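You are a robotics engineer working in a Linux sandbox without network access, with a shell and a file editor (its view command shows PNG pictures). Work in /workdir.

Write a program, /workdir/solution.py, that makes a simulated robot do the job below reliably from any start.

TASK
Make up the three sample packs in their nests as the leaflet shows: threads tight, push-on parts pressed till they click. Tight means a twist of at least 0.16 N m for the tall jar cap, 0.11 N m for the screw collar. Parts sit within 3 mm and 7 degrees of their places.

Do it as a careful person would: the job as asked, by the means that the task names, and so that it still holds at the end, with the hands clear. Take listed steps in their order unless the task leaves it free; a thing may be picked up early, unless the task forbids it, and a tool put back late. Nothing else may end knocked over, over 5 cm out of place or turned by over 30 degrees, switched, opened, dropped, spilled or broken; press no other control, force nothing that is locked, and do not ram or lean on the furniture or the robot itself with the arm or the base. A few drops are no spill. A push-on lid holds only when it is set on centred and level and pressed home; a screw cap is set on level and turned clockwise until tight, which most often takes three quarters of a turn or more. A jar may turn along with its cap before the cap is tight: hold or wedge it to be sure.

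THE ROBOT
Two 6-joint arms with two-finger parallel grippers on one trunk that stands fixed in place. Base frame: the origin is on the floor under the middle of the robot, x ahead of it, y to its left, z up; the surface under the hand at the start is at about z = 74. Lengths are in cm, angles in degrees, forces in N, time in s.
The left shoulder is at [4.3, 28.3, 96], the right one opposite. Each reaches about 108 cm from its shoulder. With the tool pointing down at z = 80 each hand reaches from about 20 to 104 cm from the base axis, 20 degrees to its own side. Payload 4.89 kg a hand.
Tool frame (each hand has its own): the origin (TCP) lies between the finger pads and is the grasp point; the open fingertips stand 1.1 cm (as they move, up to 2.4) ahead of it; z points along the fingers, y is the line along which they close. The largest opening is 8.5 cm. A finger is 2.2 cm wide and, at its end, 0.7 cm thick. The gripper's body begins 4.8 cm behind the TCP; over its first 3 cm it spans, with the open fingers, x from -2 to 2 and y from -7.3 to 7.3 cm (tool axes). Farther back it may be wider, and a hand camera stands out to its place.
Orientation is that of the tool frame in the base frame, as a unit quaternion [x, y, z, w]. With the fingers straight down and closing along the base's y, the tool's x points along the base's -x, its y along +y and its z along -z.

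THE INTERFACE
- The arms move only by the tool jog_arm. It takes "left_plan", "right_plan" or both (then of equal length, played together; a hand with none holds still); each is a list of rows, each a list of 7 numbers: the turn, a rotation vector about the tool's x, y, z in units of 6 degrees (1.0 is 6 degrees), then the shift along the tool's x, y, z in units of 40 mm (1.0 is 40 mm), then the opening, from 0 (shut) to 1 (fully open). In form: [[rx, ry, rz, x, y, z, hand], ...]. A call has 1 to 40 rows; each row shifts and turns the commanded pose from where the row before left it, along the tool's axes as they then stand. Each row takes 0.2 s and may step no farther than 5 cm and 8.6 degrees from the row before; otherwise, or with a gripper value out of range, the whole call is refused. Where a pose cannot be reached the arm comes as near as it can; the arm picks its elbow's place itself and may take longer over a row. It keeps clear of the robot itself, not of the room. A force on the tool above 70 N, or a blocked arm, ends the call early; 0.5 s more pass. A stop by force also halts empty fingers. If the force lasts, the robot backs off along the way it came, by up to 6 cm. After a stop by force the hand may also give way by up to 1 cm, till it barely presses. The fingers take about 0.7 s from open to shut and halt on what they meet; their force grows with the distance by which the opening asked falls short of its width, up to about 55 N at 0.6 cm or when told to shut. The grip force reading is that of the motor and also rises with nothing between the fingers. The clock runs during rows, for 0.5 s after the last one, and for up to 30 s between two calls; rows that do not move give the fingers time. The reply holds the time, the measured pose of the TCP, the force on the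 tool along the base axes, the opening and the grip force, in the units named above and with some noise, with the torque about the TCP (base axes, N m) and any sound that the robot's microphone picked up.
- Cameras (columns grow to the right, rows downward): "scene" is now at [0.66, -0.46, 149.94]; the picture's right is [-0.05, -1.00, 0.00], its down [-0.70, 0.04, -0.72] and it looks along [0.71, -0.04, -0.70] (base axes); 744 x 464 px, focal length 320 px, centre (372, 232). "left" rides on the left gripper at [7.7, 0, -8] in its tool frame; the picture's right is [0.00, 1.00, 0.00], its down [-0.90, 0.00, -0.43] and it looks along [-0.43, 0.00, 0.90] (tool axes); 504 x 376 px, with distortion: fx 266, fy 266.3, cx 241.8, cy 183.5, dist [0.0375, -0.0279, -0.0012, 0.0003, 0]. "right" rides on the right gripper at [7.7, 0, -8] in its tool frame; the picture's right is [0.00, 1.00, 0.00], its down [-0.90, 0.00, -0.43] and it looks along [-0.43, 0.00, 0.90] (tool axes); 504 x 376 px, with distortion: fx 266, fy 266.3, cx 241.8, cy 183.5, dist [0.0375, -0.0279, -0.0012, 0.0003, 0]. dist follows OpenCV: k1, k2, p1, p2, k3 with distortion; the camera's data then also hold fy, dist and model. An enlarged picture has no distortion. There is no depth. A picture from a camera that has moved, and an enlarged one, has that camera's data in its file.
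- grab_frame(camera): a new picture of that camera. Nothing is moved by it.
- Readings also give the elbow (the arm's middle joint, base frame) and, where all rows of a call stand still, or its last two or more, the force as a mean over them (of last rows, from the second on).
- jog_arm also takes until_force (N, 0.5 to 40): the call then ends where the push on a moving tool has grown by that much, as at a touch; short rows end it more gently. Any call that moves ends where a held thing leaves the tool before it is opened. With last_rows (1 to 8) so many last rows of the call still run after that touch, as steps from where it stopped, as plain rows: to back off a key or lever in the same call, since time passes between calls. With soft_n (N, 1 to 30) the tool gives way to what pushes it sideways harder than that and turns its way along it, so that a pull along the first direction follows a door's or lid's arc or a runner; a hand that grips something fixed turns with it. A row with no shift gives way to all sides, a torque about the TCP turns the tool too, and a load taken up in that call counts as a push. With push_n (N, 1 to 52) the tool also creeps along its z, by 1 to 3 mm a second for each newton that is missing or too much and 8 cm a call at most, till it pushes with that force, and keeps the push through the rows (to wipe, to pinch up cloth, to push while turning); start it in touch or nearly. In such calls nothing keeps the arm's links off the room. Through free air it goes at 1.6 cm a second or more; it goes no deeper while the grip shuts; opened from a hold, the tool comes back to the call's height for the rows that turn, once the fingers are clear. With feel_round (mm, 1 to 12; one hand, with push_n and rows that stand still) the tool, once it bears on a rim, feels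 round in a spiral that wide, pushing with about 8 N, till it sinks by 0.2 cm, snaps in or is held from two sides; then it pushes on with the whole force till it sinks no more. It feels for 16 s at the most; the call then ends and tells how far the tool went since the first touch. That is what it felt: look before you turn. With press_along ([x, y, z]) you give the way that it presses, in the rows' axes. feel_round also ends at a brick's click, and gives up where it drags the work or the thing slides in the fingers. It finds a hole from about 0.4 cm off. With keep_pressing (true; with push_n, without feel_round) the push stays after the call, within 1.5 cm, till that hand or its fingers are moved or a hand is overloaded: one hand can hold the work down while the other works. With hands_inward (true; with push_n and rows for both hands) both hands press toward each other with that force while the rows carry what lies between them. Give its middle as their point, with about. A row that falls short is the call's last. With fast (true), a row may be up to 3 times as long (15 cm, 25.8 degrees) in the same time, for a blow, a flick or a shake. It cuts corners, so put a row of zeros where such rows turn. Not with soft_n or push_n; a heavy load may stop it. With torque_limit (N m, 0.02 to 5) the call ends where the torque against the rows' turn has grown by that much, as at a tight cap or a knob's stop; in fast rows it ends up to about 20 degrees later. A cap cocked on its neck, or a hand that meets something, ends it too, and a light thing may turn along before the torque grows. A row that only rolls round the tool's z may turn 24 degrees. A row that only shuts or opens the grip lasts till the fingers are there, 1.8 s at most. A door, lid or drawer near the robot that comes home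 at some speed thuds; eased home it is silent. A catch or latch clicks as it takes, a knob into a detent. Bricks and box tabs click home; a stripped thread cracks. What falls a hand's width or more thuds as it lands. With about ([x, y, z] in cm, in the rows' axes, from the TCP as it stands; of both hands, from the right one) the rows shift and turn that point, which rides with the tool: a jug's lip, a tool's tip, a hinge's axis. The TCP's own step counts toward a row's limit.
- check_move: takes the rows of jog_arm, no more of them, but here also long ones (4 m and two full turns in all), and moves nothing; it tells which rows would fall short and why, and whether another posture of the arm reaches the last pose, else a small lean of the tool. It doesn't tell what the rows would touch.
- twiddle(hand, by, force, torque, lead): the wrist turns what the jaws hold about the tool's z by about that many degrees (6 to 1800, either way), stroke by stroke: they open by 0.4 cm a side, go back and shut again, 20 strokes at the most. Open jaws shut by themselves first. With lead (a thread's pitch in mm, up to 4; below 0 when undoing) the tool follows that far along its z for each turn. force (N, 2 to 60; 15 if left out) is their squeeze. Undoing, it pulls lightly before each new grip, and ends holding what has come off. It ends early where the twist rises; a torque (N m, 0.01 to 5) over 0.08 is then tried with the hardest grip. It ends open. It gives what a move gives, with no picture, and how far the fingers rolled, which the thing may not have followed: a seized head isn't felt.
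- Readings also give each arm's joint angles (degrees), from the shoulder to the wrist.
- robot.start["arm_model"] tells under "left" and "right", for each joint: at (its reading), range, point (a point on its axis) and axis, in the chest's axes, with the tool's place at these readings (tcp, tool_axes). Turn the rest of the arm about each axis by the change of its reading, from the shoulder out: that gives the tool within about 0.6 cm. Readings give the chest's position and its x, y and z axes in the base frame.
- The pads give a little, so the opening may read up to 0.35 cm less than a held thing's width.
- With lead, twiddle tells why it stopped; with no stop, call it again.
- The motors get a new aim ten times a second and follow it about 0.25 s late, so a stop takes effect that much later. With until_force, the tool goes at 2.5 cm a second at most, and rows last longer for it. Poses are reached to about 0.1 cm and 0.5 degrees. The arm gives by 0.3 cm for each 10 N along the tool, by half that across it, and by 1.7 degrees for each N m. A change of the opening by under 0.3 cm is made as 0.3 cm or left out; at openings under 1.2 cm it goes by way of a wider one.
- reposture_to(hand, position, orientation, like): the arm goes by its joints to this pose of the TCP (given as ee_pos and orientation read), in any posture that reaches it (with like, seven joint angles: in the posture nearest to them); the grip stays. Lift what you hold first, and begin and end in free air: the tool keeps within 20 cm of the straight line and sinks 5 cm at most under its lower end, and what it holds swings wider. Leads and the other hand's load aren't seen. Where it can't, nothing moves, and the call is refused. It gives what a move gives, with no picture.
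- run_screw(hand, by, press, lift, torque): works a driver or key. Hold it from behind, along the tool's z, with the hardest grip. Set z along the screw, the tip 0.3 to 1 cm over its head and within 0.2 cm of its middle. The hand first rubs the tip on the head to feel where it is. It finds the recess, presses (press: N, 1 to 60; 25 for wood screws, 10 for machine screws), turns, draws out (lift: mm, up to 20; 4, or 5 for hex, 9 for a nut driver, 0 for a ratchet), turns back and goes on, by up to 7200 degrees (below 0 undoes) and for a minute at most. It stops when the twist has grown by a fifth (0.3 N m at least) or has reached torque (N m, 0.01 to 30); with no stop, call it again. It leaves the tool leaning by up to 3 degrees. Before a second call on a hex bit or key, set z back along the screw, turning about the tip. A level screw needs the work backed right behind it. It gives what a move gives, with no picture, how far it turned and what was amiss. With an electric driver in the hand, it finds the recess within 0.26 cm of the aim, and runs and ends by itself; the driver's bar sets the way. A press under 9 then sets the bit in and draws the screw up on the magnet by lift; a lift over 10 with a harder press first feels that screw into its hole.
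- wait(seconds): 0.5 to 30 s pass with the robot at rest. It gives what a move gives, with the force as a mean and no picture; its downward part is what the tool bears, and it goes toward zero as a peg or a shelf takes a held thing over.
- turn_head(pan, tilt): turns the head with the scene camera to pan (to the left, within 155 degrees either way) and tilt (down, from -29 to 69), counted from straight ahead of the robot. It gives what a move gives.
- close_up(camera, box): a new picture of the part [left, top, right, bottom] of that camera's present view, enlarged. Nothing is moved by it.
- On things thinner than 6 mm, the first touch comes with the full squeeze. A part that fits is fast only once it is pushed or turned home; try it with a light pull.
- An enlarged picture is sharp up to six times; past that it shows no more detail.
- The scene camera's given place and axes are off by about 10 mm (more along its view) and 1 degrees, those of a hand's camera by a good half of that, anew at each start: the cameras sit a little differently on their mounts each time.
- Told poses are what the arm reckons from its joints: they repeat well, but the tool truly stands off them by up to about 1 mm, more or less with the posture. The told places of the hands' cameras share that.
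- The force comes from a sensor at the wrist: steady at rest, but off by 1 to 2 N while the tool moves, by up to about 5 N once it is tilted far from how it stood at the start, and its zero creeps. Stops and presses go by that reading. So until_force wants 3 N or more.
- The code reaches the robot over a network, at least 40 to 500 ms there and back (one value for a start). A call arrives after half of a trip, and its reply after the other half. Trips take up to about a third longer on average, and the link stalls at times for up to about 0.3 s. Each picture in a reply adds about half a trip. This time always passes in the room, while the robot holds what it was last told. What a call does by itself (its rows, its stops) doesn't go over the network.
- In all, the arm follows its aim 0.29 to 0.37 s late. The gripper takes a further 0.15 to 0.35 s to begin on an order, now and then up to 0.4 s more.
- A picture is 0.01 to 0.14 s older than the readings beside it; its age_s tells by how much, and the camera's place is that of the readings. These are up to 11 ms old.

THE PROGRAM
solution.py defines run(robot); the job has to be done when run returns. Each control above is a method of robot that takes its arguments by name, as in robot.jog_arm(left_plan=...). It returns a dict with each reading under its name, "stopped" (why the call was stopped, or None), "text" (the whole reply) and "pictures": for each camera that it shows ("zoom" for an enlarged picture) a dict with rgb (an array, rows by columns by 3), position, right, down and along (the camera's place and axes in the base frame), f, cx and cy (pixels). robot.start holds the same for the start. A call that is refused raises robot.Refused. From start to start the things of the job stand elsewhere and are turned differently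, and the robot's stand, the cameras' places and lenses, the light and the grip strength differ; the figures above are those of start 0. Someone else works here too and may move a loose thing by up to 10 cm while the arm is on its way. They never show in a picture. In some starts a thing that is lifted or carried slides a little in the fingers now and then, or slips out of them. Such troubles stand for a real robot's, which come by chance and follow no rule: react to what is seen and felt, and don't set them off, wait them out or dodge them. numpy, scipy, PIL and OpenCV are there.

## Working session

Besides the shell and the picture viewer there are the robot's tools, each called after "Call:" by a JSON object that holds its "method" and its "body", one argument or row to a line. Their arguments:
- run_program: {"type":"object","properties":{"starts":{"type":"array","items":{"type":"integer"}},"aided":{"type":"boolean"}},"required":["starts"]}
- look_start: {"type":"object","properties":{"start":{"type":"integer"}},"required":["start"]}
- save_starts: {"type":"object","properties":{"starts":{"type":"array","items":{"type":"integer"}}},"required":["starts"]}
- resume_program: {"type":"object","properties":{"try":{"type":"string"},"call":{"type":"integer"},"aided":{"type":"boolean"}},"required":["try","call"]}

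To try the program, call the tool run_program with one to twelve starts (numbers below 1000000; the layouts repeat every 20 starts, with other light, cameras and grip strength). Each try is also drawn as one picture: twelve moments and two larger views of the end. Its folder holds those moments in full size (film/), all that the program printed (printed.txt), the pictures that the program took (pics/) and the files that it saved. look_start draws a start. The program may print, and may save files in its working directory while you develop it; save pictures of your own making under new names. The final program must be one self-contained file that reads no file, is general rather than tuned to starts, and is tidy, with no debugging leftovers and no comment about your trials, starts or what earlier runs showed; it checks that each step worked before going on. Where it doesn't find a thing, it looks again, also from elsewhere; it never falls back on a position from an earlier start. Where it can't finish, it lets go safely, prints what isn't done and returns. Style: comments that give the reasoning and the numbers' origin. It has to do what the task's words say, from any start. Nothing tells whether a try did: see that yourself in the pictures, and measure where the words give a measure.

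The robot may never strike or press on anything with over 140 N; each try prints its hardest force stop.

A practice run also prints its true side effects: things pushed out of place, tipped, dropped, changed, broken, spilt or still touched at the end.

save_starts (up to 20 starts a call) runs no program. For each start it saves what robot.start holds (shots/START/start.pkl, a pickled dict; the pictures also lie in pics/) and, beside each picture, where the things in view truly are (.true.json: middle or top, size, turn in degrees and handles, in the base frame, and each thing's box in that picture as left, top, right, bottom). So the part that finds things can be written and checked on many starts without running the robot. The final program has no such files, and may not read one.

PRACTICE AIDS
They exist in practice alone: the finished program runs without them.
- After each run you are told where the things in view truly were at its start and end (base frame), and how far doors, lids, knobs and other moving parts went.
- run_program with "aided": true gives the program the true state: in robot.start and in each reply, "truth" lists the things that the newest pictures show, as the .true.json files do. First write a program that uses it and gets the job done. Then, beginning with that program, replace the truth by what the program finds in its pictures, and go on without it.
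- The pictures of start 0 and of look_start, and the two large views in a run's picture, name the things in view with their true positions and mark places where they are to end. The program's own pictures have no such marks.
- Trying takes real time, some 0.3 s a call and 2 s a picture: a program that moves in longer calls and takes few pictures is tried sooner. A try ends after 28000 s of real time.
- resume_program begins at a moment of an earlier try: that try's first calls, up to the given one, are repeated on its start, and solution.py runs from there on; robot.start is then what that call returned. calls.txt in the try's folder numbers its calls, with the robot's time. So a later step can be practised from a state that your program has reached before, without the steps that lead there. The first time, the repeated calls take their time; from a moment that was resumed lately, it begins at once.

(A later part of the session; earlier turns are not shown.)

```bash
cd /workdir && ls -la src dev && wc -l src/* && cat src/a_geom.py src/b_parts.py
```

```text
dev:
total 92
drwxr-xr-x 2 agent agent 4096 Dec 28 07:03 .
drwxr-xr-x 8 agent agent 4096 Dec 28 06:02 ..
-rw-r--r-- 1 agent agent 1533 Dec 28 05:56 c1.py
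-rw-r--r-- 1 agent agent  994 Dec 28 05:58 c2.py
-rw-r--r-- 1 agent agent  510 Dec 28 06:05 c3.py
-rw-r--r-- 1 agent agent  344 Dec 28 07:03 ed.py
-rw-r--r-- 1 agent agent 3105 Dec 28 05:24 exp1.py
-rw-r--r-- 1 agent agent 3445 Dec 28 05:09 lib0.py
-rw-r--r-- 1 agent agent 2703 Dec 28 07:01 load.py
-rwxr-xr-x 1 agent agent  270 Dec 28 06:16 mk.sh
-rw-r--r-- 1 agent agent  694 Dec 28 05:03 mont.py
-rw-r--r-- 1 agent agent 1593 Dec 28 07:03 plans.py
-rw-r--r-- 1 agent agent 4440 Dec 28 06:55 refine.py
-rw-r--r-- 1 agent agent 3704 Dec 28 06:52 replay.py
-rw-r--r-- 1 agent agent  583 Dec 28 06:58 screwlog.py
-rw-r--r-- 1 agent agent 5021 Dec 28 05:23 shapefit.py
-rw-r--r-- 1 agent agent 8366 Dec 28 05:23 vis.py
-rw-r--r-- 1 agent agent 5075 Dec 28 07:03 wrap.py

src:
total 96
drwxr-xr-x 2 agent agent  4096 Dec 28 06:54 .
drwxr-xr-x 8 agent agent  4096 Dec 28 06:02 ..
-rw-r--r-- 1 agent agent 10373 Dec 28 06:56 a_geom.py
-rw-r--r-- 1 agent agent  7818 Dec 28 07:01 b_parts.py
-rw-r--r-- 1 agent agent 14806 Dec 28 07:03 c_view.py
-rw-r--r-- 1 agent agent 10018 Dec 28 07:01 d_arm.py
-rw-r--r-- 1 agent agent 11312 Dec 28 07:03 e_bench.py
-rw-r--r-- 1 agent agent 27078 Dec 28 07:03 f_job.py
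  218 src/a_geom.py
  155 src/b_parts.py
  273 src/c_view.py
  199 src/d_arm.py
  202 src/e_bench.py
  553 src/f_job.py
 1600 total
from dataclasses import dataclass
from itertools import product

import cv2
import numpy as np
from scipy.optimize import least_squares
from scipy.spatial.transform import Rotation

cv2.setNumThreads(1)

# ---------------------------------------------------------------------------
# Poses: 4 x 4 matrices, centimetres and degrees
# ---------------------------------------------------------------------------


def pose(turn=np.eye(3), at=(0, 0, 0)):
    matrix = np.eye(4)
    matrix[:3, :3], matrix[:3, 3] = turn, at
    return matrix


def shift(x=0.0, y=0.0, z=0.0):
    return pose(at=(x, y, z))


def spin(x=0.0, y=0.0, z=0.0):
    return pose(Rotation.from_rotvec([x, y, z], degrees=True).as_matrix())


def nudge(six):
    """A small pose from three shifts and a rotation vector."""
    return shift(*six[:3]) @ spin(*six[3:])


def inverse(frame):
    return pose(frame[:3, :3].T, -frame[:3, :3].T @ frame[:3, 3])


def apply(frame, points):
    return np.asarray(points, float) @ frame[:3, :3].T + frame[:3, 3]


def rotvec(frame):
    return Rotation.from_matrix(frame[..., :3, :3]).as_rotvec(degrees=True)


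def tilt(frame):
    return np.degrees(np.arccos(np.clip(frame[2, 2], -1, 1)))


def yaw(frame):
    """The turn about the vertical that is left once the tilt is taken out."""
    return np.degrees(np.arctan2(frame[1, 0] - frame[0, 1], frame[0, 0] + frame[1, 1]))


def wrap(angle, period=360):
    return (angle + period / 2) % period - period / 2


def apart(one, other):
    return np.linalg.norm(one[:2, 3] - other[:2, 3])


# ---------------------------------------------------------------------------
# Shapes
# ---------------------------------------------------------------------------


class Solid:
    """A turned body, or with `corner` (a radius) a square one, about the z axis.

    The profile lists (radius, height) counter-clockwise; a third number chamfers that edge.
    """

    CELL = 0.02

    def __init__(self, profile, corner=None, place=np.eye(4)):
        points, creases = [], []
        for i, (r, z, *chamfer) in enumerate(profile):
            here = np.array([r, z], float)
            back, on = (np.array(profile[(i + k) % len(profile)][:2]) - here for k in (-1, 1))
            back, on = back / np.linalg.norm(back), on / np.linalg.norm(on)
            if chamfer:
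                points += [here + chamfer[0] * back, here + chamfer[0] * on]
                creases += [False, False]
            else:
                points.append(here)
                creases.append(r > 0 and back[0] * on[1] - back[1] * on[0] < -0.7)
        self.profile = np.array(points + points[:1])
        self.creases, self.place = np.array(creases), place
        radius, self.low = self.profile[:, 0].max(), self.profile[:, 1].min()
        self.flat = 0.0 if corner is None else radius - corner
        if corner is None:
            angles, feet = np.linspace(0, 360, 49), np.zeros((49, 2))
        else:
            side = [(0, u) for u in np.linspace(-1, 1, 8)[:-1]] + [(a, 1) for a in range(0, 90, 18)]
            ring = [(90 * k + a, apply(spin(z=90 * k), (1, u, 0))[:2]) for k in range(4) for a, u in side]
            angles, feet = (np.array(column) for column in zip(*ring, ring[0]))
        self.out = np.stack([np.cos(np.radians(angles)), np.sin(np.radians(angles))], 1)
        r, z = self.profile.T[:, :, None, None]
        across = feet * np.minimum(r, self.flat) + self.out * np.maximum(r - self.flat, 0)
        self.mesh = np.concatenate([across, z + 0 * across[..., :1]], 2)
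        run = np.diff(self.profile, axis=0)
        dr, dz = (run / np.linalg.norm(run, axis=1, keepdims=True)).T[:, :, None, None]
        self.normals = np.concatenate([dz * self.out, -dr + 0 * self.out[:, :1]], 2)
        self.rings = apply(place, self.mesh)
        cells = np.int32(np.round((self.profile - [0, self.low]) / self.CELL)) + [0, 2]
        section = cv2.fillPoly(np.zeros(cells.max(0)[::-1] + 3, np.uint8), [np.int32(cells)], 1)
        self.section = cv2.erode(section, np.ones((3, 3))) > 0

    def contains(self, points):
        points = apply(inverse(self.place), points)
        r = np.linalg.norm(np.maximum(abs(points[..., :2]) - self.flat, 0), axis=-1) + self.flat
        rows, columns = self.section.shape
        row = np.clip(((points[..., 2] - self.low) / self.CELL + 2.5).astype(int), 0, rows - 1)
        return self.section[row, np.minimum((r / self.CELL + 0.5).astype(int), columns - 1)]

    def edges(self, eye):
        """Points and tangents of the lines that a camera at `eye` sees as edges."""
        facing = ((apply(inverse(self.place), eye) - self.mesh[:-1]) * self.normals).sum(2)
        front, before = facing > 0, np.roll(facing > 0, 1, 0)
        convex = np.cross(np.roll(self.normals[:, 0], 1, 0), self.normals[:, 0])[:, 1:2] < 0
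        real = self.profile[:-1, :1] > 0
        rims = (front != before) & convex & real | front & before & self.creases[:, None]
        i, j = np.nonzero(rims[:, :-1])
        points, tangents = [self.mesh[i, j]], [np.c_[-self.out[j, 1], self.out[j, 0], 0 * j]]
        flanks = (front[:, :-1] != front[:, 1:]) & (self.normals[:, :1, 0] > 0.3) & real
        for i, j in zip(*np.nonzero(flanks)):
            share = facing[i, j] / (facing[i, j] - facing[i, j + 1])
            low, high = self.mesh[i:i + 2, j] * (1 - share) + self.mesh[i:i + 2, j + 1] * share
            length = np.linalg.norm(high - low)
            count = int(length / 0.2)
            points.append(low + (np.arange(count)[:, None] + 0.5) / max(count, 1) * (high - low))
            tangents.append(np.tile((high - low) / length, (count, 1)))
        return apply(self.place, np.vstack(points)), np.vstack(tangents) @ self.place[:3, :3].T


class Shape:
    """A rigid thing made of solids; its origin is the middle of its foot."""

    def __init__(self, *solids):
        self.solids = solids
        self.points = np.vstack([solid.rings[:, ::2].reshape(-1, 3) for solid in solids])
        self.height = self.points[:, 2].max()
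        self.middle = np.array([0, 0, self.height / 2])
        self.size = np.linalg.norm(self.points - self.middle, axis=1).max()

    def slices(self, frame):
        """Convex pieces whose union is the shape with its holes filled."""
        for solid in self.solids:
            rings = apply(frame, solid.rings)
            for i in np.nonzero(solid.normals[:, 0, 0] > 0.01)[0]:
                yield rings[i:i + 2].reshape(-1, 3)

    def edges(self, frame, eye):
        local = apply(inverse(frame), eye)
        points, tangents = map(np.vstack, zip(*(solid.edges(local) for solid in self.solids)))
        points, tangents = apply(frame, points), tangents @ frame[:3, :3].T
        seen = ~self.hides(frame, points, eye)
        return points[seen], tangents[seen]

    def hides(self, frame, points, eye):
        """Which points lie behind the shape: their rays are followed in steps of 1 mm."""
        points, eye = apply(inverse(frame), points), apply(inverse(frame), eye)
        rays = (eye - points) / np.linalg.norm(eye - points, axis=1, keepdims=True)
        nearest = ((self.middle - points) * rays).sum(1)
        steps = np.maximum(nearest[:, None] + np.arange(-self.size, self.size, 0.1), 0.15)
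        samples = points[:, None] + rays[:, None] * steps[..., None]
        return np.any([solid.contains(samples).any(1) for solid in self.solids], 0)


class Group:
    """Things that are measured as one, given by their poses on the bench."""

    def __init__(self, things, middle):
        self.things, self.middle = things, middle

    def edges(self, frame, eye):
        found = []
        for thing in self.things:
            points, tangents = thing.shape.edges(frame @ thing.frame, eye)
            hidden = [other.shape.hides(frame @ other.frame, points, eye)
                      for other in self.things if other is not thing]
            seen = ~np.any([np.zeros(len(points), bool)] + hidden, 0)
            found.append((points[seen], tangents[seen]))
        return tuple(map(np.vstack, zip(*found)))


# The sizes below were measured on the parts with the hand cameras and the jaws.
JAR = Shape(
    Solid([(0, 0), (2.6, 0, 0.15), (2.6, 3.67, 0.13), (0, 3.67)], corner=0.87),
    Solid([(1.92, 3.0), (2.3, 3.0), (2.3, 4.7), (1.92, 4.7, 0.05)]))
POD = Shape(Solid([(0, 0), (1.9, 0, 0.2), (1.9, 4.2), (2.19, 4.2), (2.19, 4.4, 0.04),
                   (1.6, 4.4, 0.06), (1.6, 3.3), (0, 3.3)]))
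DISC = Shape(Solid([(0, 0), (1.57, 0, 0.12), (1.57, 0.63), (2.15, 0.63), (2.15, 0.87),
                    (0.7, 0.87), (0.7, 2.0, 0.09), (0, 2.0)]))
CAP = Shape(Solid([(0, 2.8), (2.38, 2.8), (2.38, 0, 0.08), (2.74, 0, 0.05), (2.74, 3.12, 0.13), (0, 3.12)]))
BOTTLE = Shape(
    Solid([(0, 0), (1.9, 0, 0.17), (1.9, 6.4, 0.15), (0, 6.4)], corner=0.72),
    Solid([(0.8, 6.0), (1.17, 6.0), (1.17, 8.0, 0.09), (0.8, 8.0, 0.08)]))
PUMP_HEAD = [(0.65, 6.7), (0.65, 8.1, 0.08), (0.3, 8.1), (0.3, 9.0, 0.08), (0, 9.0)]
DIP_PUMP = Shape(Solid([(0, 0), (0.25, 0, 0.08), (0.25, 3.6), (0.77, 4.5), (0.77, 6.5), (1.11, 6.5),
                        (1.11, 6.7, 0.04), *PUMP_HEAD]))
COLLAR = Shape(Solid([(0.7, 1.6), (1.27, 1.6), (1.27, 0, 0.06), (1.55, 0, 0.05), (1.55, 1.9, 0.1), (0.7, 1.9)]))
SPOUT = Shape(
    Solid([(0, 1.0), (0.35, 1.0), (0.35, 0, 0.08), (0.93, 0, 0.04), (0.93, 2.0, 0.13), (0, 2.0)]),
    Solid([(0, 0.6), (0.32, 0.6), (0.32, 2.61, 0.07), (0, 2.61)], 0.12, shift(z=1.55) @ spin(y=-90)))
BARREL = Shape(Solid([(0, 0), (1.7, 0, 0.1), (1.7, 7.8, 0.05), (1.4, 7.8, 0.05), (1.4, 0.4), (0, 0.4)]))
PISTON = Shape(Solid([(0, 0), (1.31, 0, 0.18), (1.31, 1.6, 0.12), (0, 1.6)]))
AIR_PUMP = Shape(Solid([(0, 0), (1.31, 0, 0.13), (1.31, 1.0), (1.69, 1.0), (1.69, 2.0), (1.37, 2.0),
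                        (1.37, 2.9, 0.09), (0.34, 2.9), (0.34, 3.7, 0.09), (0, 3.7)]))
ACTUATOR = Shape(Solid([(0, 1.0), (0.35, 1.0), (0.35, 0, 0.08), (1.1, 0, 0.05), (1.1, 1.63, 0.15), (0, 1.63)]))
OVERCAP = Shape(Solid([(0, 2.9), (1.44, 2.9), (1.44, 0, 0.05), (1.73, 0), (1.73, 3.1, 0.12), (0, 3.1)]))
STAND = Shape(Solid([(0, 0), (2.7, 0), (2.7, 0.4, 0.05), (1.25, 0.4), (1.25, 6.0), (1.1, 6.0), (1.1, 7.2),
                     (0, 7.2)]))
# The pump hangs in its stand with its foot 0.7 cm up; its head adds to the stand's outline.
HUNG = shift(z=0.7)
FULL_STAND = Shape(*STAND.solids, Solid([(0, 6.7), *PUMP_HEAD], place=HUNG))


class Fixture(Shape):
    """Three blocks on a plate, along y; x points away from the robot."""

    PITCH, TOP, FLOOR = 8.6, 3.0, 1.4

    def __init__(self):
        block = [(0, 0), (3.7, 0), (3.7, self.TOP, 0.1), (0, self.TOP)]
        plate = [(0, 0), (4.3, 0), (4.3, 0.8), (0, 0.8)]
        super().__init__(*[Solid(block, 1.05, shift(y=k * self.PITCH)) for k in (1, 0, -1)],
                         *[Solid(plate, 0.1, shift(y=y)) for y in (10.2, 3.4, -3.4, -10.2)])
        # White on white, only the feet of the chamfers round blocks and pockets show well.
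        points, tangents = [], []
        for k, pocket in zip((1, 0, -1), ((2.64, 0.0), (1.93, 0.0), (1.735, None))):
            for (half, corner), z in (((3.7, 1.05), self.TOP - 0.1), (pocket, self.TOP - 0.15)):
                ring = Solid([(0, 0), (half, 0), (half, z), (0, z)], corner)
                off_corner = np.linalg.norm(ring.rings[2, :, :2], axis=1) < 1.38 * half
                points.append(ring.rings[2, off_corner] + [0, k * self.PITCH, 0])
                tangents.append(np.cross([0, 0, 1], ring.normals[1, off_corner]))
        self.lines = np.vstack(points), np.vstack(tangents)

    def edges(self, frame, eye):
        return apply(frame, self.lines[0]), self.lines[1] @ frame[:3, :3].T


class Board(Shape):
    """The leaflet: 42 cm wide, its top 26.5 cm up and 18.6 cm back. The origin is on its lower edge."""

    def __init__(self):
        self.rungs = np.array([[(18.6 * t, y, 26.5 * t) for y in (-21, 21)] for t in np.linspace(0, 1, 20)])
        self.height, self.middle, self.size = 26.5, self.rungs.mean((0, 1)), 26.5

    def slices(self, frame):
        for i in range(len(self.rungs) - 1):
            strip = self.rungs[i:i + 2].reshape(-1, 3)
            yield apply(frame, np.vstack([strip, strip * [1, 1, 0]]))


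# Colours as log(red / green), log(blue / green) and log(brightness), each less the mat's, which
# takes out light and colour cast. Lit faces, shaded faces and glare have an entry each.
COLOURS = {
    "mat": [(0, 0, 0), (0.01, 0, -0.5)],
    "white": [(0.25, 0.105, 0.5), (0.21, 0.13, -0.2)],
    "paper": [(0.28, 0.05, 0.45), (0.26, 0.04, -0.1)],
    "pink": [(0.52, 0.11, 0.1), (0.75, 0.11, -0.8)],
    "gold": [(0.38, -0.42, 0.2), (0.14, -0.5, -0.4), (0.32, -0.17, 0.9)],
    "brown": [(0.65, -0.25, -0.7), (0.8, -0.45, -0.2), (0.5, -0.12, -0.9)],
    "teal": [(-0.45, 0.02, 0)],
    "sky": [(-0.01, 0.22, -0.1)],
    "blue": [(-0.02, 0.42, 0)],
    "navy": [(-0.25, 0.7, -0.2), (0, 0.62, 0.2)],
    "black": [(0.1, 0.12, -1.25)],
}
PALE = ("white", "paper")
PLAIN_MAT = np.array([-0.30, -0.08, 4.75])  # in plain light; white lies twice as far off as any cast moves it
TABLE = 74.0


@dataclass(eq=False)
class Thing:
    """Something on the bench, and what is known of it."""

    name: str
    shape: Shape
    colours: tuple            # what it mostly shows
    extras: tuple = ()        # what it shows in places: label, glare, shade
    period: int = 0           # degrees of turn after which its outline repeats; 0 if it is round
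    frame: np.ndarray = None  # its pose, as last seen
    upset: bool = False       # it fell or was knocked, and may no longer be upright

    def rests(self):
        """The poses in which it may stand or lie over the bench's origin."""
        # It comes to rest at the tilts where its middle is lowest. Tilts about x leave a spout level.
        tilts = np.arange(-180, 180) if self.upset else np.zeros(1)
        drops = np.array([-apply(spin(x=a), self.shape.points - self.shape.middle)[:, 2].min() for a in tilts])
        steady = (drops <= np.roll(drops, 1)) & (drops <= np.roll(drops, -1))
        poses = []
        for angle, drop in zip(tilts[steady], drops[steady]):
            if angle <= 0 or self.period == 360:
                period = 360 if angle % 180 else self.period
                poses += [shift(z=TABLE + drop) @ spin(z=a) @ spin(x=angle) @ shift(*-self.shape.middle)
                          for a in range(0, period or 1, 15)]
        return poses


@dataclass(eq=False)
class Part(Thing):
    """A part of a pack. Its label or spout is on its -x side, so that it fits with the fixture's yaw."""

    nest: int = 0             # 1, 0 or -1: the fixture's left, middle or right pocket
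    seat: float = 0.0         # height of its foot over the pocket's floor, once fitted
    entry: float = 0.0        # how far above that its foot passes the rim that takes it
    width: float = 0.0        # across the place where it is held
    bite: float = 0.0         # height of the fingertips over its foot
    short: float = 0.0        # how far above its seat it is when the hand meets resistance
    clicks: bool = False
    twist: float = 0.0        # N m that make its thread tight
    label: tuple = ()         # lower edge, upper edge and half width of its label
    front_known: bool = False
    home: bool = False        # the hand felt it click or go tight
    fitted: bool = False

    @property
    def girth(self):
        return 2 * self.shape.points[:, 1].max()

    def grip(self, turn, lean=0, back=0.0):
        """The tool's pose in the part's frame, and the width between the pads.

        A leaning hand holds the part where it is widest, or the pads' corners would meet that rim first.
        The held place lies 0.8 cm up the pads, less `back`.
        """
        height, width = self.bite + 0.8, self.width
        if lean:
            widest = self.shape.points[self.shape.points[:, 1] > self.girth / 2 - 0.01, 2]
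            height, width = np.clip(height, widest.min(), widest.max()), self.girth
        return shift(z=height) @ spin(z=turn) @ spin(y=lean) @ DOWN @ shift(z=0.8 - back - tip(width)), width


def leaflet_parts():
    """The parts in the order of the leaflet's steps 2 to 6."""
    return [
        Part("square jar", JAR, ("pink",), ("brown", "black"), 90,
             nest=1, seat=0.0, entry=1.6, width=5.2, bite=2.2, label=(1.9, 3.1, 1.3)),
        Part("square bottle", BOTTLE, ("brown",), PALE + ("black", "pink", "gold"), 90,
             nest=0, seat=0.0, entry=1.6, width=3.8, bite=4.5, label=(3.1, 5.3, 1.1)),
        Part("airless barrel", BARREL, ("sky",), PALE + ("blue",),
             nest=-1, seat=0.0, entry=1.6, width=3.4, bite=5.0, label=(4.4, 6.2, 1.55)),

        # The pod and the piston are let go as the fingertips meet the rim, and slide down alone.
        Part("refill pod", POD, ("teal",), PALE,
             nest=1, seat=0.6, entry=4.1, width=4.38, bite=3.4, short=0.7),
        Part("dip tube pump", DIP_PUMP, PALE,
             nest=0, seat=1.5, entry=6.5, width=1.3, bite=6.95),
        Part("follower piston", PISTON, ("navy",), ("blue",),
             nest=-1, seat=0.4, entry=7.4, width=2.64, bite=0.7, short=6.7),

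        Part("sealing disc", DISC, PALE,
             nest=1, seat=4.35, entry=0.65, width=1.38, bite=1.08),
        Part("screw collar", COLLAR, ("gold",), PALE + ("brown", "black"),
             nest=0, seat=6.66, entry=3.85, width=3.1, bite=0.55, short=0.6, twist=0.11),
        Part("airless pump", AIR_PUMP, PALE, ("sky", "black"),
             nest=-1, seat=6.8, entry=1.0, width=3.4, bite=1.2, short=0.14, clicks=True),

        Part("tall jar cap", CAP, ("gold",), PALE + ("brown",),
             nest=1, seat=3.7, entry=2.65, width=5.5, bite=0.8, short=0.5, twist=0.16),
        Part("spout head", SPOUT, ("black",), (), 360,
             nest=0, seat=9.6, entry=0.9, width=1.9, bite=0.45, short=0.7, clicks=True),
        Part("airless actuator", ACTUATOR, PALE,
             nest=-1, seat=9.7, entry=0.8, width=2.2, bite=0.35, short=0.65, clicks=True),

        Part("blue overcap", OVERCAP, ("blue",), ("sky", "navy"),
             nest=-1, seat=8.8, entry=2.5, width=3.46, bite=0.8, short=0.13, clicks=True),
    ]
```

```bash
cd /workdir && cat src/c_view.py
```

```text
# ---------------------------------------------------------------------------
# Pictures
# ---------------------------------------------------------------------------


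def paint(image, corners, value):
    """Fills the convex hull of some pixel positions."""
    corners = np.int32(np.round(np.clip(corners, -9000, 9000) * 4))
    cv2.fillConvexPoly(image, cv2.convexHull(corners), value, shift=2)


def grow(mask, pixels):
    size = 2 * max(int(round(pixels)), 1) + 1
    return cv2.dilate(mask, cv2.getStructuringElement(cv2.MORPH_ELLIPSE, (size, size)))


class View:
    """A picture without distortion, the pose of its camera, and where it tells nothing."""

    def __init__(self, picture, frame, mat=PLAIN_MAT):
        self.frame, self.focal, self.mat = frame, picture["f"], mat
        self.centre = np.array([picture["cx"], picture["cy"]]) - 0.5
        self.rgb = cv2.GaussianBlur(picture["rgb"].astype(np.float32), (0, 0), 1.0)
        # The root evens out the grain between bright and dark.
        self.tones = np.sqrt(self.rgb + 8)
        self.blind = np.zeros(self.rgb.shape[:2], np.uint8)
        self.names = self.name_colours()

    @property
    def eye(self):
        return self.frame[:3, 3]

    def name_colours(self):
        red, green, blue = np.log(self.rgb + 6).transpose(2, 0, 1)
        colour = np.dstack([red - green, blue - green, (red + green + blue) / 3])
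        # The mat is the cluster nearest to its colour so far, if it fills a tenth of the picture.
        some = colour[::4, ::4].reshape(-1, 3)
        for radius in (0.14, 0.10, 0.06):
            near = (np.linalg.norm(some[:, :2] - self.mat[:2], axis=1) < radius) & (some[:, 2] > 3.9)
            if near.mean() > 0.1:
                self.mat = np.median(some[near], axis=0)
        # Shading changes brightness far more than hue, so brightness counts a quarter.
        weight = np.float32([1, 1, 0.25])
        colour = (colour - np.float32(self.mat)) * weight
        kinds, samples = zip(*[(k, c) for k, name in enumerate(COLOURS) for c in COLOURS[name]])
        samples = np.float32(samples) * weight
        return np.uint8(kinds)[(colour @ samples.T - (samples ** 2).sum(1) / 2).argmax(2)]

    def showing(self, colours):
        return np.array([name in colours for name in COLOURS])[self.names] & (self.blind == 0)

    def project(self, points, frame=None):
        local = apply(inverse(self.frame if frame is None else frame), points)
        return self.focal * local[..., :2] / np.maximum(local[..., 2:], 0.5) + self.centre

    def scale(self, point):
        """Pixels per centimetre at a point."""
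        return self.focal / max((point - self.eye) @ self.frame[:3, 2], 0.5)

    def on_level(self, pixel, z):
        ray = self.frame[:3, :3] @ [*(pixel - self.centre) / self.focal, 1]
        return self.eye + ray * (z - self.eye[2]) / min(ray[2], -1e-3)

    def pick(self, image, pixels, outside=0):
        column, row = np.moveaxis(np.int32(np.round(np.clip(pixels, -1, 9000))), -1, 0)
        rows, columns = image.shape
        inside = (row >= 0) & (row < rows) & (column >= 0) & (column < columns)
        return np.where(inside, image[row * inside, column * inside], outside)

    def sees(self, points):
        return self.pick(self.blind, self.project(points), 1) == 0

    def tone(self, pixels):
        return cv2.remap(self.tones, np.float32(pixels), None, cv2.INTER_CUBIC,
                         borderMode=cv2.BORDER_REPLICATE)

    def outline(self, pieces, margin):
        """The pixels that some convex pieces cover, with a margin in centimetres."""
        mask, scales = np.zeros_like(self.blind), []
        for piece in pieces:
            paint(mask, self.project(piece), 1)
            scales.append(self.scale(piece.mean(0)))
        return grow(mask, min(margin * min(scales), 25))

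    def match(self, thing, frame, reach):
        """Slides the thing's silhouette by up to `reach` cm to where its colours fill it and no more.

        Returns the pose there and a score: 1 for a perfect match, 0 for none.
        """
        middle = apply(frame, thing.shape.middle)
        scale, pixel = self.scale(middle), self.project(middle)
        outline = [self.project(piece) for piece in thing.shape.slices(frame)]
        rim, reach = max(0.35 * scale, 2), int(reach * scale) + 2
        low = np.int32(np.vstack(outline).min(0) - rim - 2)
        size = np.int32(np.vstack(outline).max(0) + rim + 3) - low
        if size.max() > 1500:
            return frame, 0.0
        inside = np.zeros(size[::-1], np.uint8)
        for piece in outline:
            paint(inside, piece - low, 1)
        ring = grow(inside, rim) - inside
        move = np.float32([[1, 0, reach - low[0]], [0, 1, reach - low[1]]])
        names = cv2.warpAffine(np.where(self.blind, np.uint8(len(COLOURS)), self.names), move,
                               size + 2 * reach, flags=cv2.INTER_NEAREST, borderValue=len(COLOURS))
        score = 0
        # What is hidden counts a little both ways, so a half-hidden thing is a poor match.
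        for mask, own, extra, hidden in ((inside, 1, 0.7, 0.3), (ring, -1, -0.3, -0.2)):
            worth = [own if c in thing.colours else extra * (c in thing.extras) for c in COLOURS]
            score = score + cv2.matchTemplate(np.float32(worth + [hidden])[names],
                                              np.float32(mask / mask.sum()), cv2.TM_CCORR)
        _, best, _, where = cv2.minMaxLoc(score)
        return shift(*self.on_level(pixel + where - reach, middle[2]) - middle) @ frame, best

    def candidates(self, thing, rests):
        """The best pose of a thing, out of those it may rest in, on each patch of its colour."""
        shape, found = thing.shape, []
        patches = cv2.morphologyEx(np.uint8(self.showing(thing.colours)), cv2.MORPH_OPEN, np.ones((3, 3)))
        _, _, stats, middles = cv2.connectedComponentsWithStats(patches)
        for (_, _, width, height, area), pixel in zip(stats[1:], middles[1:]):
            spot = self.on_level(pixel, TABLE + shape.height / 2)
            scale = self.scale(spot)
            if not (25 < spot[0] < 130 and abs(spot[1]) < 80 and 0.2 < area / (shape.size * scale) ** 2 < 40):
                continue
            reach = min(max(width, height) / scale / 2, 15) + shape.size / 2
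            tries = []
            for rest in rests:
                x, y, _ = spot - apply(rest, shape.middle)
                tries.append(self.match(thing, shift(x, y) @ rest, reach))
            frame, score = max(tries, key=lambda entry: entry[1])
            if score > 0.25:
                found.append(self.match(thing, frame, 0.5))
        return found

    def across(self, camera, points, tangents):
        """Pixels of edge points and the unit normals to their edges."""
        pixels = self.project(points, camera)
        along = self.project(points + 0.01 * tangents, camera) - pixels
        return pixels, along[:, ::-1] * [1, -1] / (np.linalg.norm(along, axis=1, keepdims=True) + 1e-9)

    def nearest_edges(self, pixels, normals, reach):
        """The way along each normal to the likeliest edge within `reach` pixels, and how clear it is."""
        steps = np.arange(-reach - 1.5, reach + 1.51, 0.5)
        line = self.tone(pixels[:, None] + steps[:, None] * normals[:, None])
        change = np.linalg.norm(line[:, 4:] - line[:, :-4], axis=2)
        before, here, after, steps = change[:, :-2], change[:, 1:-1], change[:, 2:], steps[3:-3]
        # A strong edge should not win outright over a clear one that is nearer.
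        worth = np.minimum(here, 1.2 + 0.2 * here) * (here >= before) * (here > after)
        best = np.arange(len(pixels)), (worth * np.exp(-0.5 * (steps / reach) ** 2)).argmax(1)
        bend = np.minimum(before[best] - 2 * here[best] + after[best], -1e-6)
        way = steps[best[1]] + np.clip(0.25 * (before[best] - after[best]) / bend, -0.5, 0.5)
        return way, np.clip(worth[best], 0, 1) * (worth[best] > 0.25)

    def measure(self, shape, frame, spread, axes=np.eye(4), behind=()):
        """Fits a shape's edges, starting from `frame`.

        `spread` tells how far off that may be, as shifts along and turns about `axes`;
        `behind` lists things that may hide some of it.
        Returns the pose and the share of the edge points that the picture bears out.
        """
        spread, middle = np.maximum(spread, 1e-3), apply(frame, shape.middle)
        pivot, scale = pose(axes[:3, :3], middle), self.scale(middle)

        def moved(six):
            return pivot @ nudge(six) @ inverse(pivot)

        def camera(six):
            return inverse(moved(six)) @ self.frame

        def sight(six):
            points, tangents = shape.edges(moved(six) @ frame, self.eye)
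            seen = self.sees(points)
            for thing in behind:
                seen &= ~thing.shape.hides(thing.frame, points, self.eye)
            back = inverse(moved(six))
            return self, apply(back, points[seen]), tangents[seen] @ back[:3, :3].T, camera

        six = np.zeros(6)
        _, points, tangents, _ = sight(six)
        if len(points) < 15:
            return frame, 0.0
        # Trial poses first, so that the fit does not settle on a neighbouring edge.
        normals, local = self.across(self.frame, points, tangents)[1], apply(inverse(pivot), points)
        scatter = np.random.default_rng(0).standard_normal((500, 6)) * np.linspace(0, 1.5, 500)[:, None] ** 0.5
        for share, reach in ((1.0, 0.10), (0.35, 0.05)):
            trials = six + share * scatter * spread
            turns = Rotation.from_rotvec(trials[:, 3:], degrees=True).as_matrix()
            pixels = self.project(apply(pivot, local @ turns.transpose(0, 2, 1) + trials[:, None, :3]))
            step = normals * max(reach * scale, 1.5)
            change = np.linalg.norm(self.tone(pixels + step) - self.tone(pixels - step), axis=2)
            six = trials[((change / (change + 1)).mean(1) - 0.004 * ((trials / spread) ** 2).sum(1)).argmax()]
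        for reach in (0.09, 0.05):
            six, share = fit_edges([sight(six)], six, spread, [max(reach * scale, 2.0)] * 2)
        return moved(six) @ frame, share

    def side_points(self, part, azimuths, offsets, heights):
        """Points on a part's flank by height and place, and how squarely the camera faces each."""
        local = [[apply(spin(z=a), (-part.width / 2, y, z)) for a, y in zip(azimuths, offsets)] for z in heights]
        points = apply(part.frame, local)
        normals = np.array([part.frame[:3, :3] @ apply(spin(z=a), (-1, 0, 0)) for a in azimuths])
        rays = (self.eye - points) / np.linalg.norm(self.eye - points, axis=2, keepdims=True)
        return points, (rays * normals).sum(2) * self.sees(points)

    def label(self, part):
        """By how much a container's label is turned from its frame's front; None if it does not show."""
        if not part.period:
            return self.label_on_round(part)
        return next((face for face in (0, 90, 180, 270) if self.label_on_face(part, face)), None)

    def label_on_face(self, part, azimuth):
        low, high, half = part.label
        offsets = np.linspace(-half, half, 40)
        points, facing = self.side_points(part, [azimuth] * 40, offsets, np.linspace(low, high, 40))
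        if facing.min() < 0.25:
            return False
        if "paper" in part.extras:
            return self.pick(self.showing(PALE), self.project(points)).mean() > 0.5
        # The jar has only dark print. Its lines dip 9 % below the face's shading, a blank face 0.5 %.
        rows = self.tone(self.project(points)).mean((1, 2))
        smooth = np.polyval(np.polyfit(np.arange(40), rows, 2), np.arange(40))
        return np.ptp(rows / smooth) > 0.04

    def label_on_round(self, part):
        low, high, half = part.label
        azimuths, half = np.arange(360), round(np.degrees(2 * half / part.width))
        points, facing = self.side_points(part, azimuths, 0 * azimuths, np.linspace(low + 0.2, high - 0.2, 24))
        weight = np.clip(5 * facing.min(0) - 0.6, 0, 1)
        red, _, blue = 2 * np.log(np.median(self.tone(self.project(points)), axis=0)).T
        # Against the mat, the paper's red exceeds its blue by about 0.2; the barrel's falls short by 0.2.
        warmth = np.clip(red - blue - self.mat[0] + self.mat[1], -0.2, 0.2)
        inside = (abs(wrap(azimuths[:, None] - azimuths)) < half) @ (weight * (warmth - 0.04))
        rise = (np.roll(warmth, -3) - np.roll(warmth, 3)) * weight
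        edges = np.roll(rise, half) - np.roll(rise, -half)
        middle = (inside + 15 * edges).argmax()
        # Glare makes streaks of a few degrees; some 15 degrees of paper are the label.
        return wrap(middle) if inside[middle] > 1.5 else None

    def filled(self, thing, frame, behind):
        """The share of a thing's unhidden surface that shows its colours."""
        points = apply(frame, thing.shape.middle + 0.9 * (thing.shape.points - thing.shape.middle))
        seen = self.sees(points)
        for other in behind:
            seen &= ~other.shape.hides(other.frame, points, self.eye)
        return self.pick(self.showing(thing.colours), self.project(points[seen])).sum() / max(seen.sum(), 1)


def fit_edges(sights, values, spread, reaches):
    """Robust least squares that lays model edges on picture edges.

    Each sight is a view, edge points, their tangents and the camera's pose as a function of the
    values. `spread` ties the values to zero. Returns the values and the share of points matched.
    """
    # Edge points next to each other err alike, so each counts as if good to 1.5 pixels only.
    tie = np.diag((1.5 / np.asarray(spread)) ** 2)
    for reach in reaches:
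        slopes, ways, weights = [], [], []
        for view, points, tangents, camera in sights:
            if len(points) < 15:
                return values, 0.0
            pixels, normals = view.across(camera(values), points, tangents)
            way, weight = view.nearest_edges(pixels, normals, reach)
            slopes.append([((view.project(points, camera(values + step)) - pixels) * normals).sum(1) / 1e-4
                           for step in 1e-4 * np.eye(len(values))])
            ways.append(way)
            weights.append(weight)
        slopes, ways, weights = np.hstack(slopes), np.hstack(ways), np.hstack(weights)
        change = np.zeros(len(values))
        for slack in (0.6, 0.6, 0.3, 0.3, 0.3):
            trust = weights / (1 + ((ways - change @ slopes) / (0.4 + slack * reach)) ** 2) ** 2
            change = np.linalg.solve((slopes * trust) @ slopes.T + tie, slopes @ (trust * ways) - tie @ values)
        values = values + change
    return values, np.mean((weights > 0) & (abs(ways - change @ slopes) < 0.4 + 0.4 * reach))
```

```bash
cd /workdir && cat src/d_arm.py
```

```text
# ---------------------------------------------------------------------------
# Arms and hands
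# ---------------------------------------------------------------------------

DOWN = spin(y=180)  # fingers down, closing along y, the hand's camera on the robot's side
OPEN = 8.5


class Trouble(Exception):
    """A step did not work as it should; it can be tried again after a new look."""


def tip(gap):
    """How far the fingertips stand ahead of the TCP: they swing on links 5.75 cm long."""
    return np.sqrt(5.75 ** 2 - (3.7 - (8.53 - gap) / 2) ** 2) - 3.3


def finger_line(gap):
    """One finger from the pad's tip round its back to the palm, as (half thickness, y, z)."""
    y, z = gap / 2, tip(gap)
    return np.array([(1.1, y, z), (1.1, y + 0.7, z), (1.1, y + 1.35, z - 0.6), (1.15, y + 1.35, z - 4.0),
                     (1.4, y + 3.1, z - 4.6), (1.8, 6.2 + 0.1 * gap, -6.4 - 0.3 * gap), (2.0, 0.0, -8.2)])


def mirrored(points, sides=(1, -1)):
    return np.vstack([np.asarray(points) * [x, y, 1] for x in (1, -1) for y in sides])


def hand_pieces(gap):
    """The convex pieces of the hand that its own camera sees."""
    line, heel = finger_line(gap), (1.2, gap / 2, tip(gap) - 4.2)
    return [mirrored([*piece, heel], [side]) for piece in (line[:4], line[3:]) for side in (1, -1)] + [
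        mirrored([(1.5, 2.0, -4.8), (2.0, 4.2, -8.2)])]


def hand_points(gap):
    """Points on the hand's outside, close enough that no part fits between them."""
    line = finger_line(gap)
    fingers = np.vstack([np.linspace(a, b, int(np.linalg.norm(b - a)) + 2) for a, b in zip(line, line[1:-1])])
    body = [apply(spin(z=a), (3.8, 0, z)) for a in range(0, 360, 30) for z in (-10, -14, -18)]
    # The camera is a 2.4 cm cube on a bracket and may sit 1 cm off; a plug block stands opposite.
    camera = [(x, y, z) for x, z in ((5, -10), (6, -8.5), (7.5, -7.3), (9, -7.3), (10.3, -10), (-3.5, -8.2),
                                     (-5.5, -8.2), (-5.5, -12)) for y in (-1.5, 0, 1.5)]
    return np.vstack([mirrored(fingers), mirrored(fingers * [0, 1, 1])[:2 * len(fingers)],
                      mirrored([(1.5, 0, -4.8), (1.5, 2, -4.8)]), body, camera])


def camera_frame(picture):
    axes = np.column_stack([picture["right"], picture["down"], picture["along"]])
    return pose(Rotation.from_matrix(axes).as_matrix(), picture["position"])


def enlarge(robot, camera, lens, frame, points):
    """An enlarged picture that takes in these points, as far as the camera's field allows."""
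    local = apply(inverse(frame), points)
    pixels = lens["f"] * local[:, :2] / np.maximum(local[:, 2:], 1) + [lens["cx"], lens["cy"]]
    full = np.array(lens["rgb"].shape[1::-1])
    # Past six times an enlargement shows no more.
    size = full * np.clip((np.ptp(pixels, axis=0) / full).max(), 1 / 6, 1)
    corner = np.clip((pixels.min(0) + pixels.max(0) - size) / 2, 0, full - size)
    box = [int(round(value)) for value in (*corner, *corner + size)]
    return robot.close_up(camera=camera, box=box)["pictures"]["zoom"]


class Arm:
    """One arm with its hand and camera. `readings` is shared by both and holds the latest reply."""

    TURNING = [0, 1, 3, 4, 5, 6]  # the third of the seven told joints is a dummy

    def __init__(self, robot, readings, side):
        self.robot, self.readings, self.side = robot, readings, side
        self.sign = 1 if side == "left" else -1
        model = robot.start["arm_model"][side]
        chest = pose(np.transpose(robot.start["chest axes"]), robot.start["chest position"])
        self.home, self.home_frame = np.array(model["at"])[self.TURNING], self.frame
        self.hinges = apply(chest, model["point"])[self.TURNING]
        self.axes = np.array(model["axis"])[self.TURNING] @ chest[:3, :3].T
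        # Near their ends joints leave no room to correct; a straight elbow also moves in jerks.
        self.limits = np.array(model["range"])[self.TURNING] + [8, -8]
        self.lens = robot.start["pictures"][side]
        self.mount = inverse(self.frame) @ camera_frame(self.lens)
        self.mat = PLAIN_MAT
        self.opening = OPEN
        self.clicked = False
        self.load = None  # the part in the hand
        self.hold = None  # its pose in the tool's frame

    def read(self, name):
        return np.array(self.readings[f"{self.side}_{name}"])

    @property
    def frame(self):
        return pose(Rotation.from_quat(self.read("orientation")).as_matrix(), self.read("ee_pos"))

    @property
    def joints(self):
        return self.read("joint angles")[self.TURNING]

    def forward(self, joints):
        """Tool poses, joint positions and joint axes for rows of joint angles."""
        moved, hinges, axes = np.tile(np.eye(4), (len(joints), 1, 1)), [], []
        for hinge, axis, angles in zip(self.hinges, self.axes, (joints - self.home).T):
            hinges.append(moved[:, :3, :3] @ hinge + moved[:, :3, 3])
            axes.append(moved[:, :3, :3] @ axis)
            turn = np.tile(np.eye(4), (len(joints), 1, 1))
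            turn[:, :3, :3] = Rotation.from_rotvec(np.outer(angles, axis), degrees=True).as_matrix()
            moved = moved @ shift(*hinge) @ turn @ shift(*-hinge)
        return moved @ self.home_frame, np.stack(hinges, 1), np.stack(axes, 1)

    def solve(self, frames):
        """Joint angles for tool poses, in the posture that the arm began in, and which are in reach."""
        frames = np.asarray(frames)
        joints = np.tile(self.home, (len(frames), 1))
        # The last joint starts out where it would stand for a tool that points straight down.
        joints[:, 5] += self.axes[5, 2] * np.array([yaw(f @ inverse(self.home_frame)) for f in frames])
        for _ in range(16):
            reached, hinges, axes = self.forward(joints)
            miss = frames[:, :3, 3] - reached[:, :3, 3]
            # A turn of one radian weighs like 25 cm, the length of the hand.
            miss = np.c_[miss, 25 * np.radians(rotvec(frames @ np.linalg.inv(reached)))]
            slopes = np.concatenate([np.cross(axes, reached[:, None, :3, 3] - hinges), 25 * axes], 2)
            step = np.linalg.solve(slopes @ slopes.transpose(0, 2, 1) + np.eye(6), slopes @ miss[..., None])
            step = np.degrees(step[..., 0])
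            joints += step / np.maximum(abs(step).max(1, keepdims=True) / 25, 1)
            joints[:, 2] = np.maximum(joints[:, 2], 5)
        joints[:, 5] = wrap(joints[:, 5])
        within = ((joints > self.limits[:, 0]) & (joints < self.limits[:, 1])).all(1)
        return joints, within & (np.linalg.norm(miss, axis=1) < 0.05)

    def outside(self, frames, joints, points):
        """These points of the hand, and the undersides of the wrist's housings, at each pose."""
        hand = points @ frames[:, :3, :3].transpose(0, 2, 1) + frames[:, None, :3, 3]
        housing = np.array([(0, 0, -6.5)] + [apply(spin(z=a), (7, 0, -3)) for a in range(0, 360, 60)])
        wrist = self.forward(joints)[1][:, 3:, None] + housing
        return np.concatenate([hand, wrist.reshape(len(frames), -1, 3)], 1)

    def jog(self, rows, **options):
        plan = [[*map(float, row), float(self.opening / OPEN)] for row in rows]
        self.readings.update(self.robot.jog_arm(**{f"{self.side}_plan": plan}, **options))
        self.clicked |= any(sound in self.readings["text"] for sound in ("snap", "click"))
        if self.load and self.read("finger_gap") < 0.5:
            raise Trouble(f"the {self.load.name} is no longer in the fingers")
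        return self.readings["stopped"]

    def rest(self, rows, **options):
        return self.jog([[0] * 6] * rows, **options)

    def jaws(self, opening):
        self.opening = min(opening, OPEN)
        self.rest(1)

    def follow(self, frames, step=4.8, **options):
        """Straight lines through the poses; a pose given twice makes a row of rest.

        Returns why the arm was stopped, or None.
        """
        while frames:
            track = [self.frame]
            for goal in frames:
                here = track[-1]
                turn, way = rotvec(inverse(here) @ goal), goal[:3, 3] - here[:3, 3]
                count = int(max(np.linalg.norm(way) / step, np.linalg.norm(turn) / 8.4)) + 1
                track += [shift(*way * k / count) @ here @ spin(*turn * k / count) for k in range(1, count + 1)]
            moves = [inverse(a) @ b for a, b in zip(track, track[1:41])]
            stopped = self.jog([[*rotvec(move) / 6, *move[:3, 3] / 4] for move in moves], **options)
            if stopped:
                return stopped
            frames = track[41:]
        return None

    def miss(self, goal):
        """How far the fingers are from a pose; a degree counts as the 0.1 cm it makes over their length."""
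        error = inverse(goal) @ self.frame
        return max(np.linalg.norm(error[:3, 3]), 0.1 * np.linalg.norm(rotvec(error)))

    def move(self, frames, step=4.8):
        """Goes through the poses and comes to rest at the last."""
        stopped = self.follow([*frames, frames[-1], frames[-1]], step)
        if self.miss(frames[-1]) > 0.6:
            raise Trouble(f"the {self.side} arm did not get where it should: {stopped}")

    def trim(self, goal):
        """A move ends within some 0.1 cm; a second small one halves that."""
        for _ in range(3):
            if self.miss(goal) > 0.06:
                self.follow([goal, goal], step=1.0)

    def look(self, points, margin):
        """A view of these points and `margin` cm round them."""
        camera = self.frame @ self.mount
        around = margin * np.array([camera[:3, 0], -camera[:3, 0], camera[:3, 1], -camera[:3, 1]])
        points = (np.reshape(points, (-1, 1, 3)) + around).reshape(-1, 3)
        view = View(enlarge(self.robot, self.side, self.lens, camera, points), camera, self.mat)
        self.mat = view.mat
        pieces = hand_pieces(float(self.read("finger_gap")))
        view.blind |= view.outline([apply(self.frame, piece) for piece in pieces], 0.2)
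        return view
```

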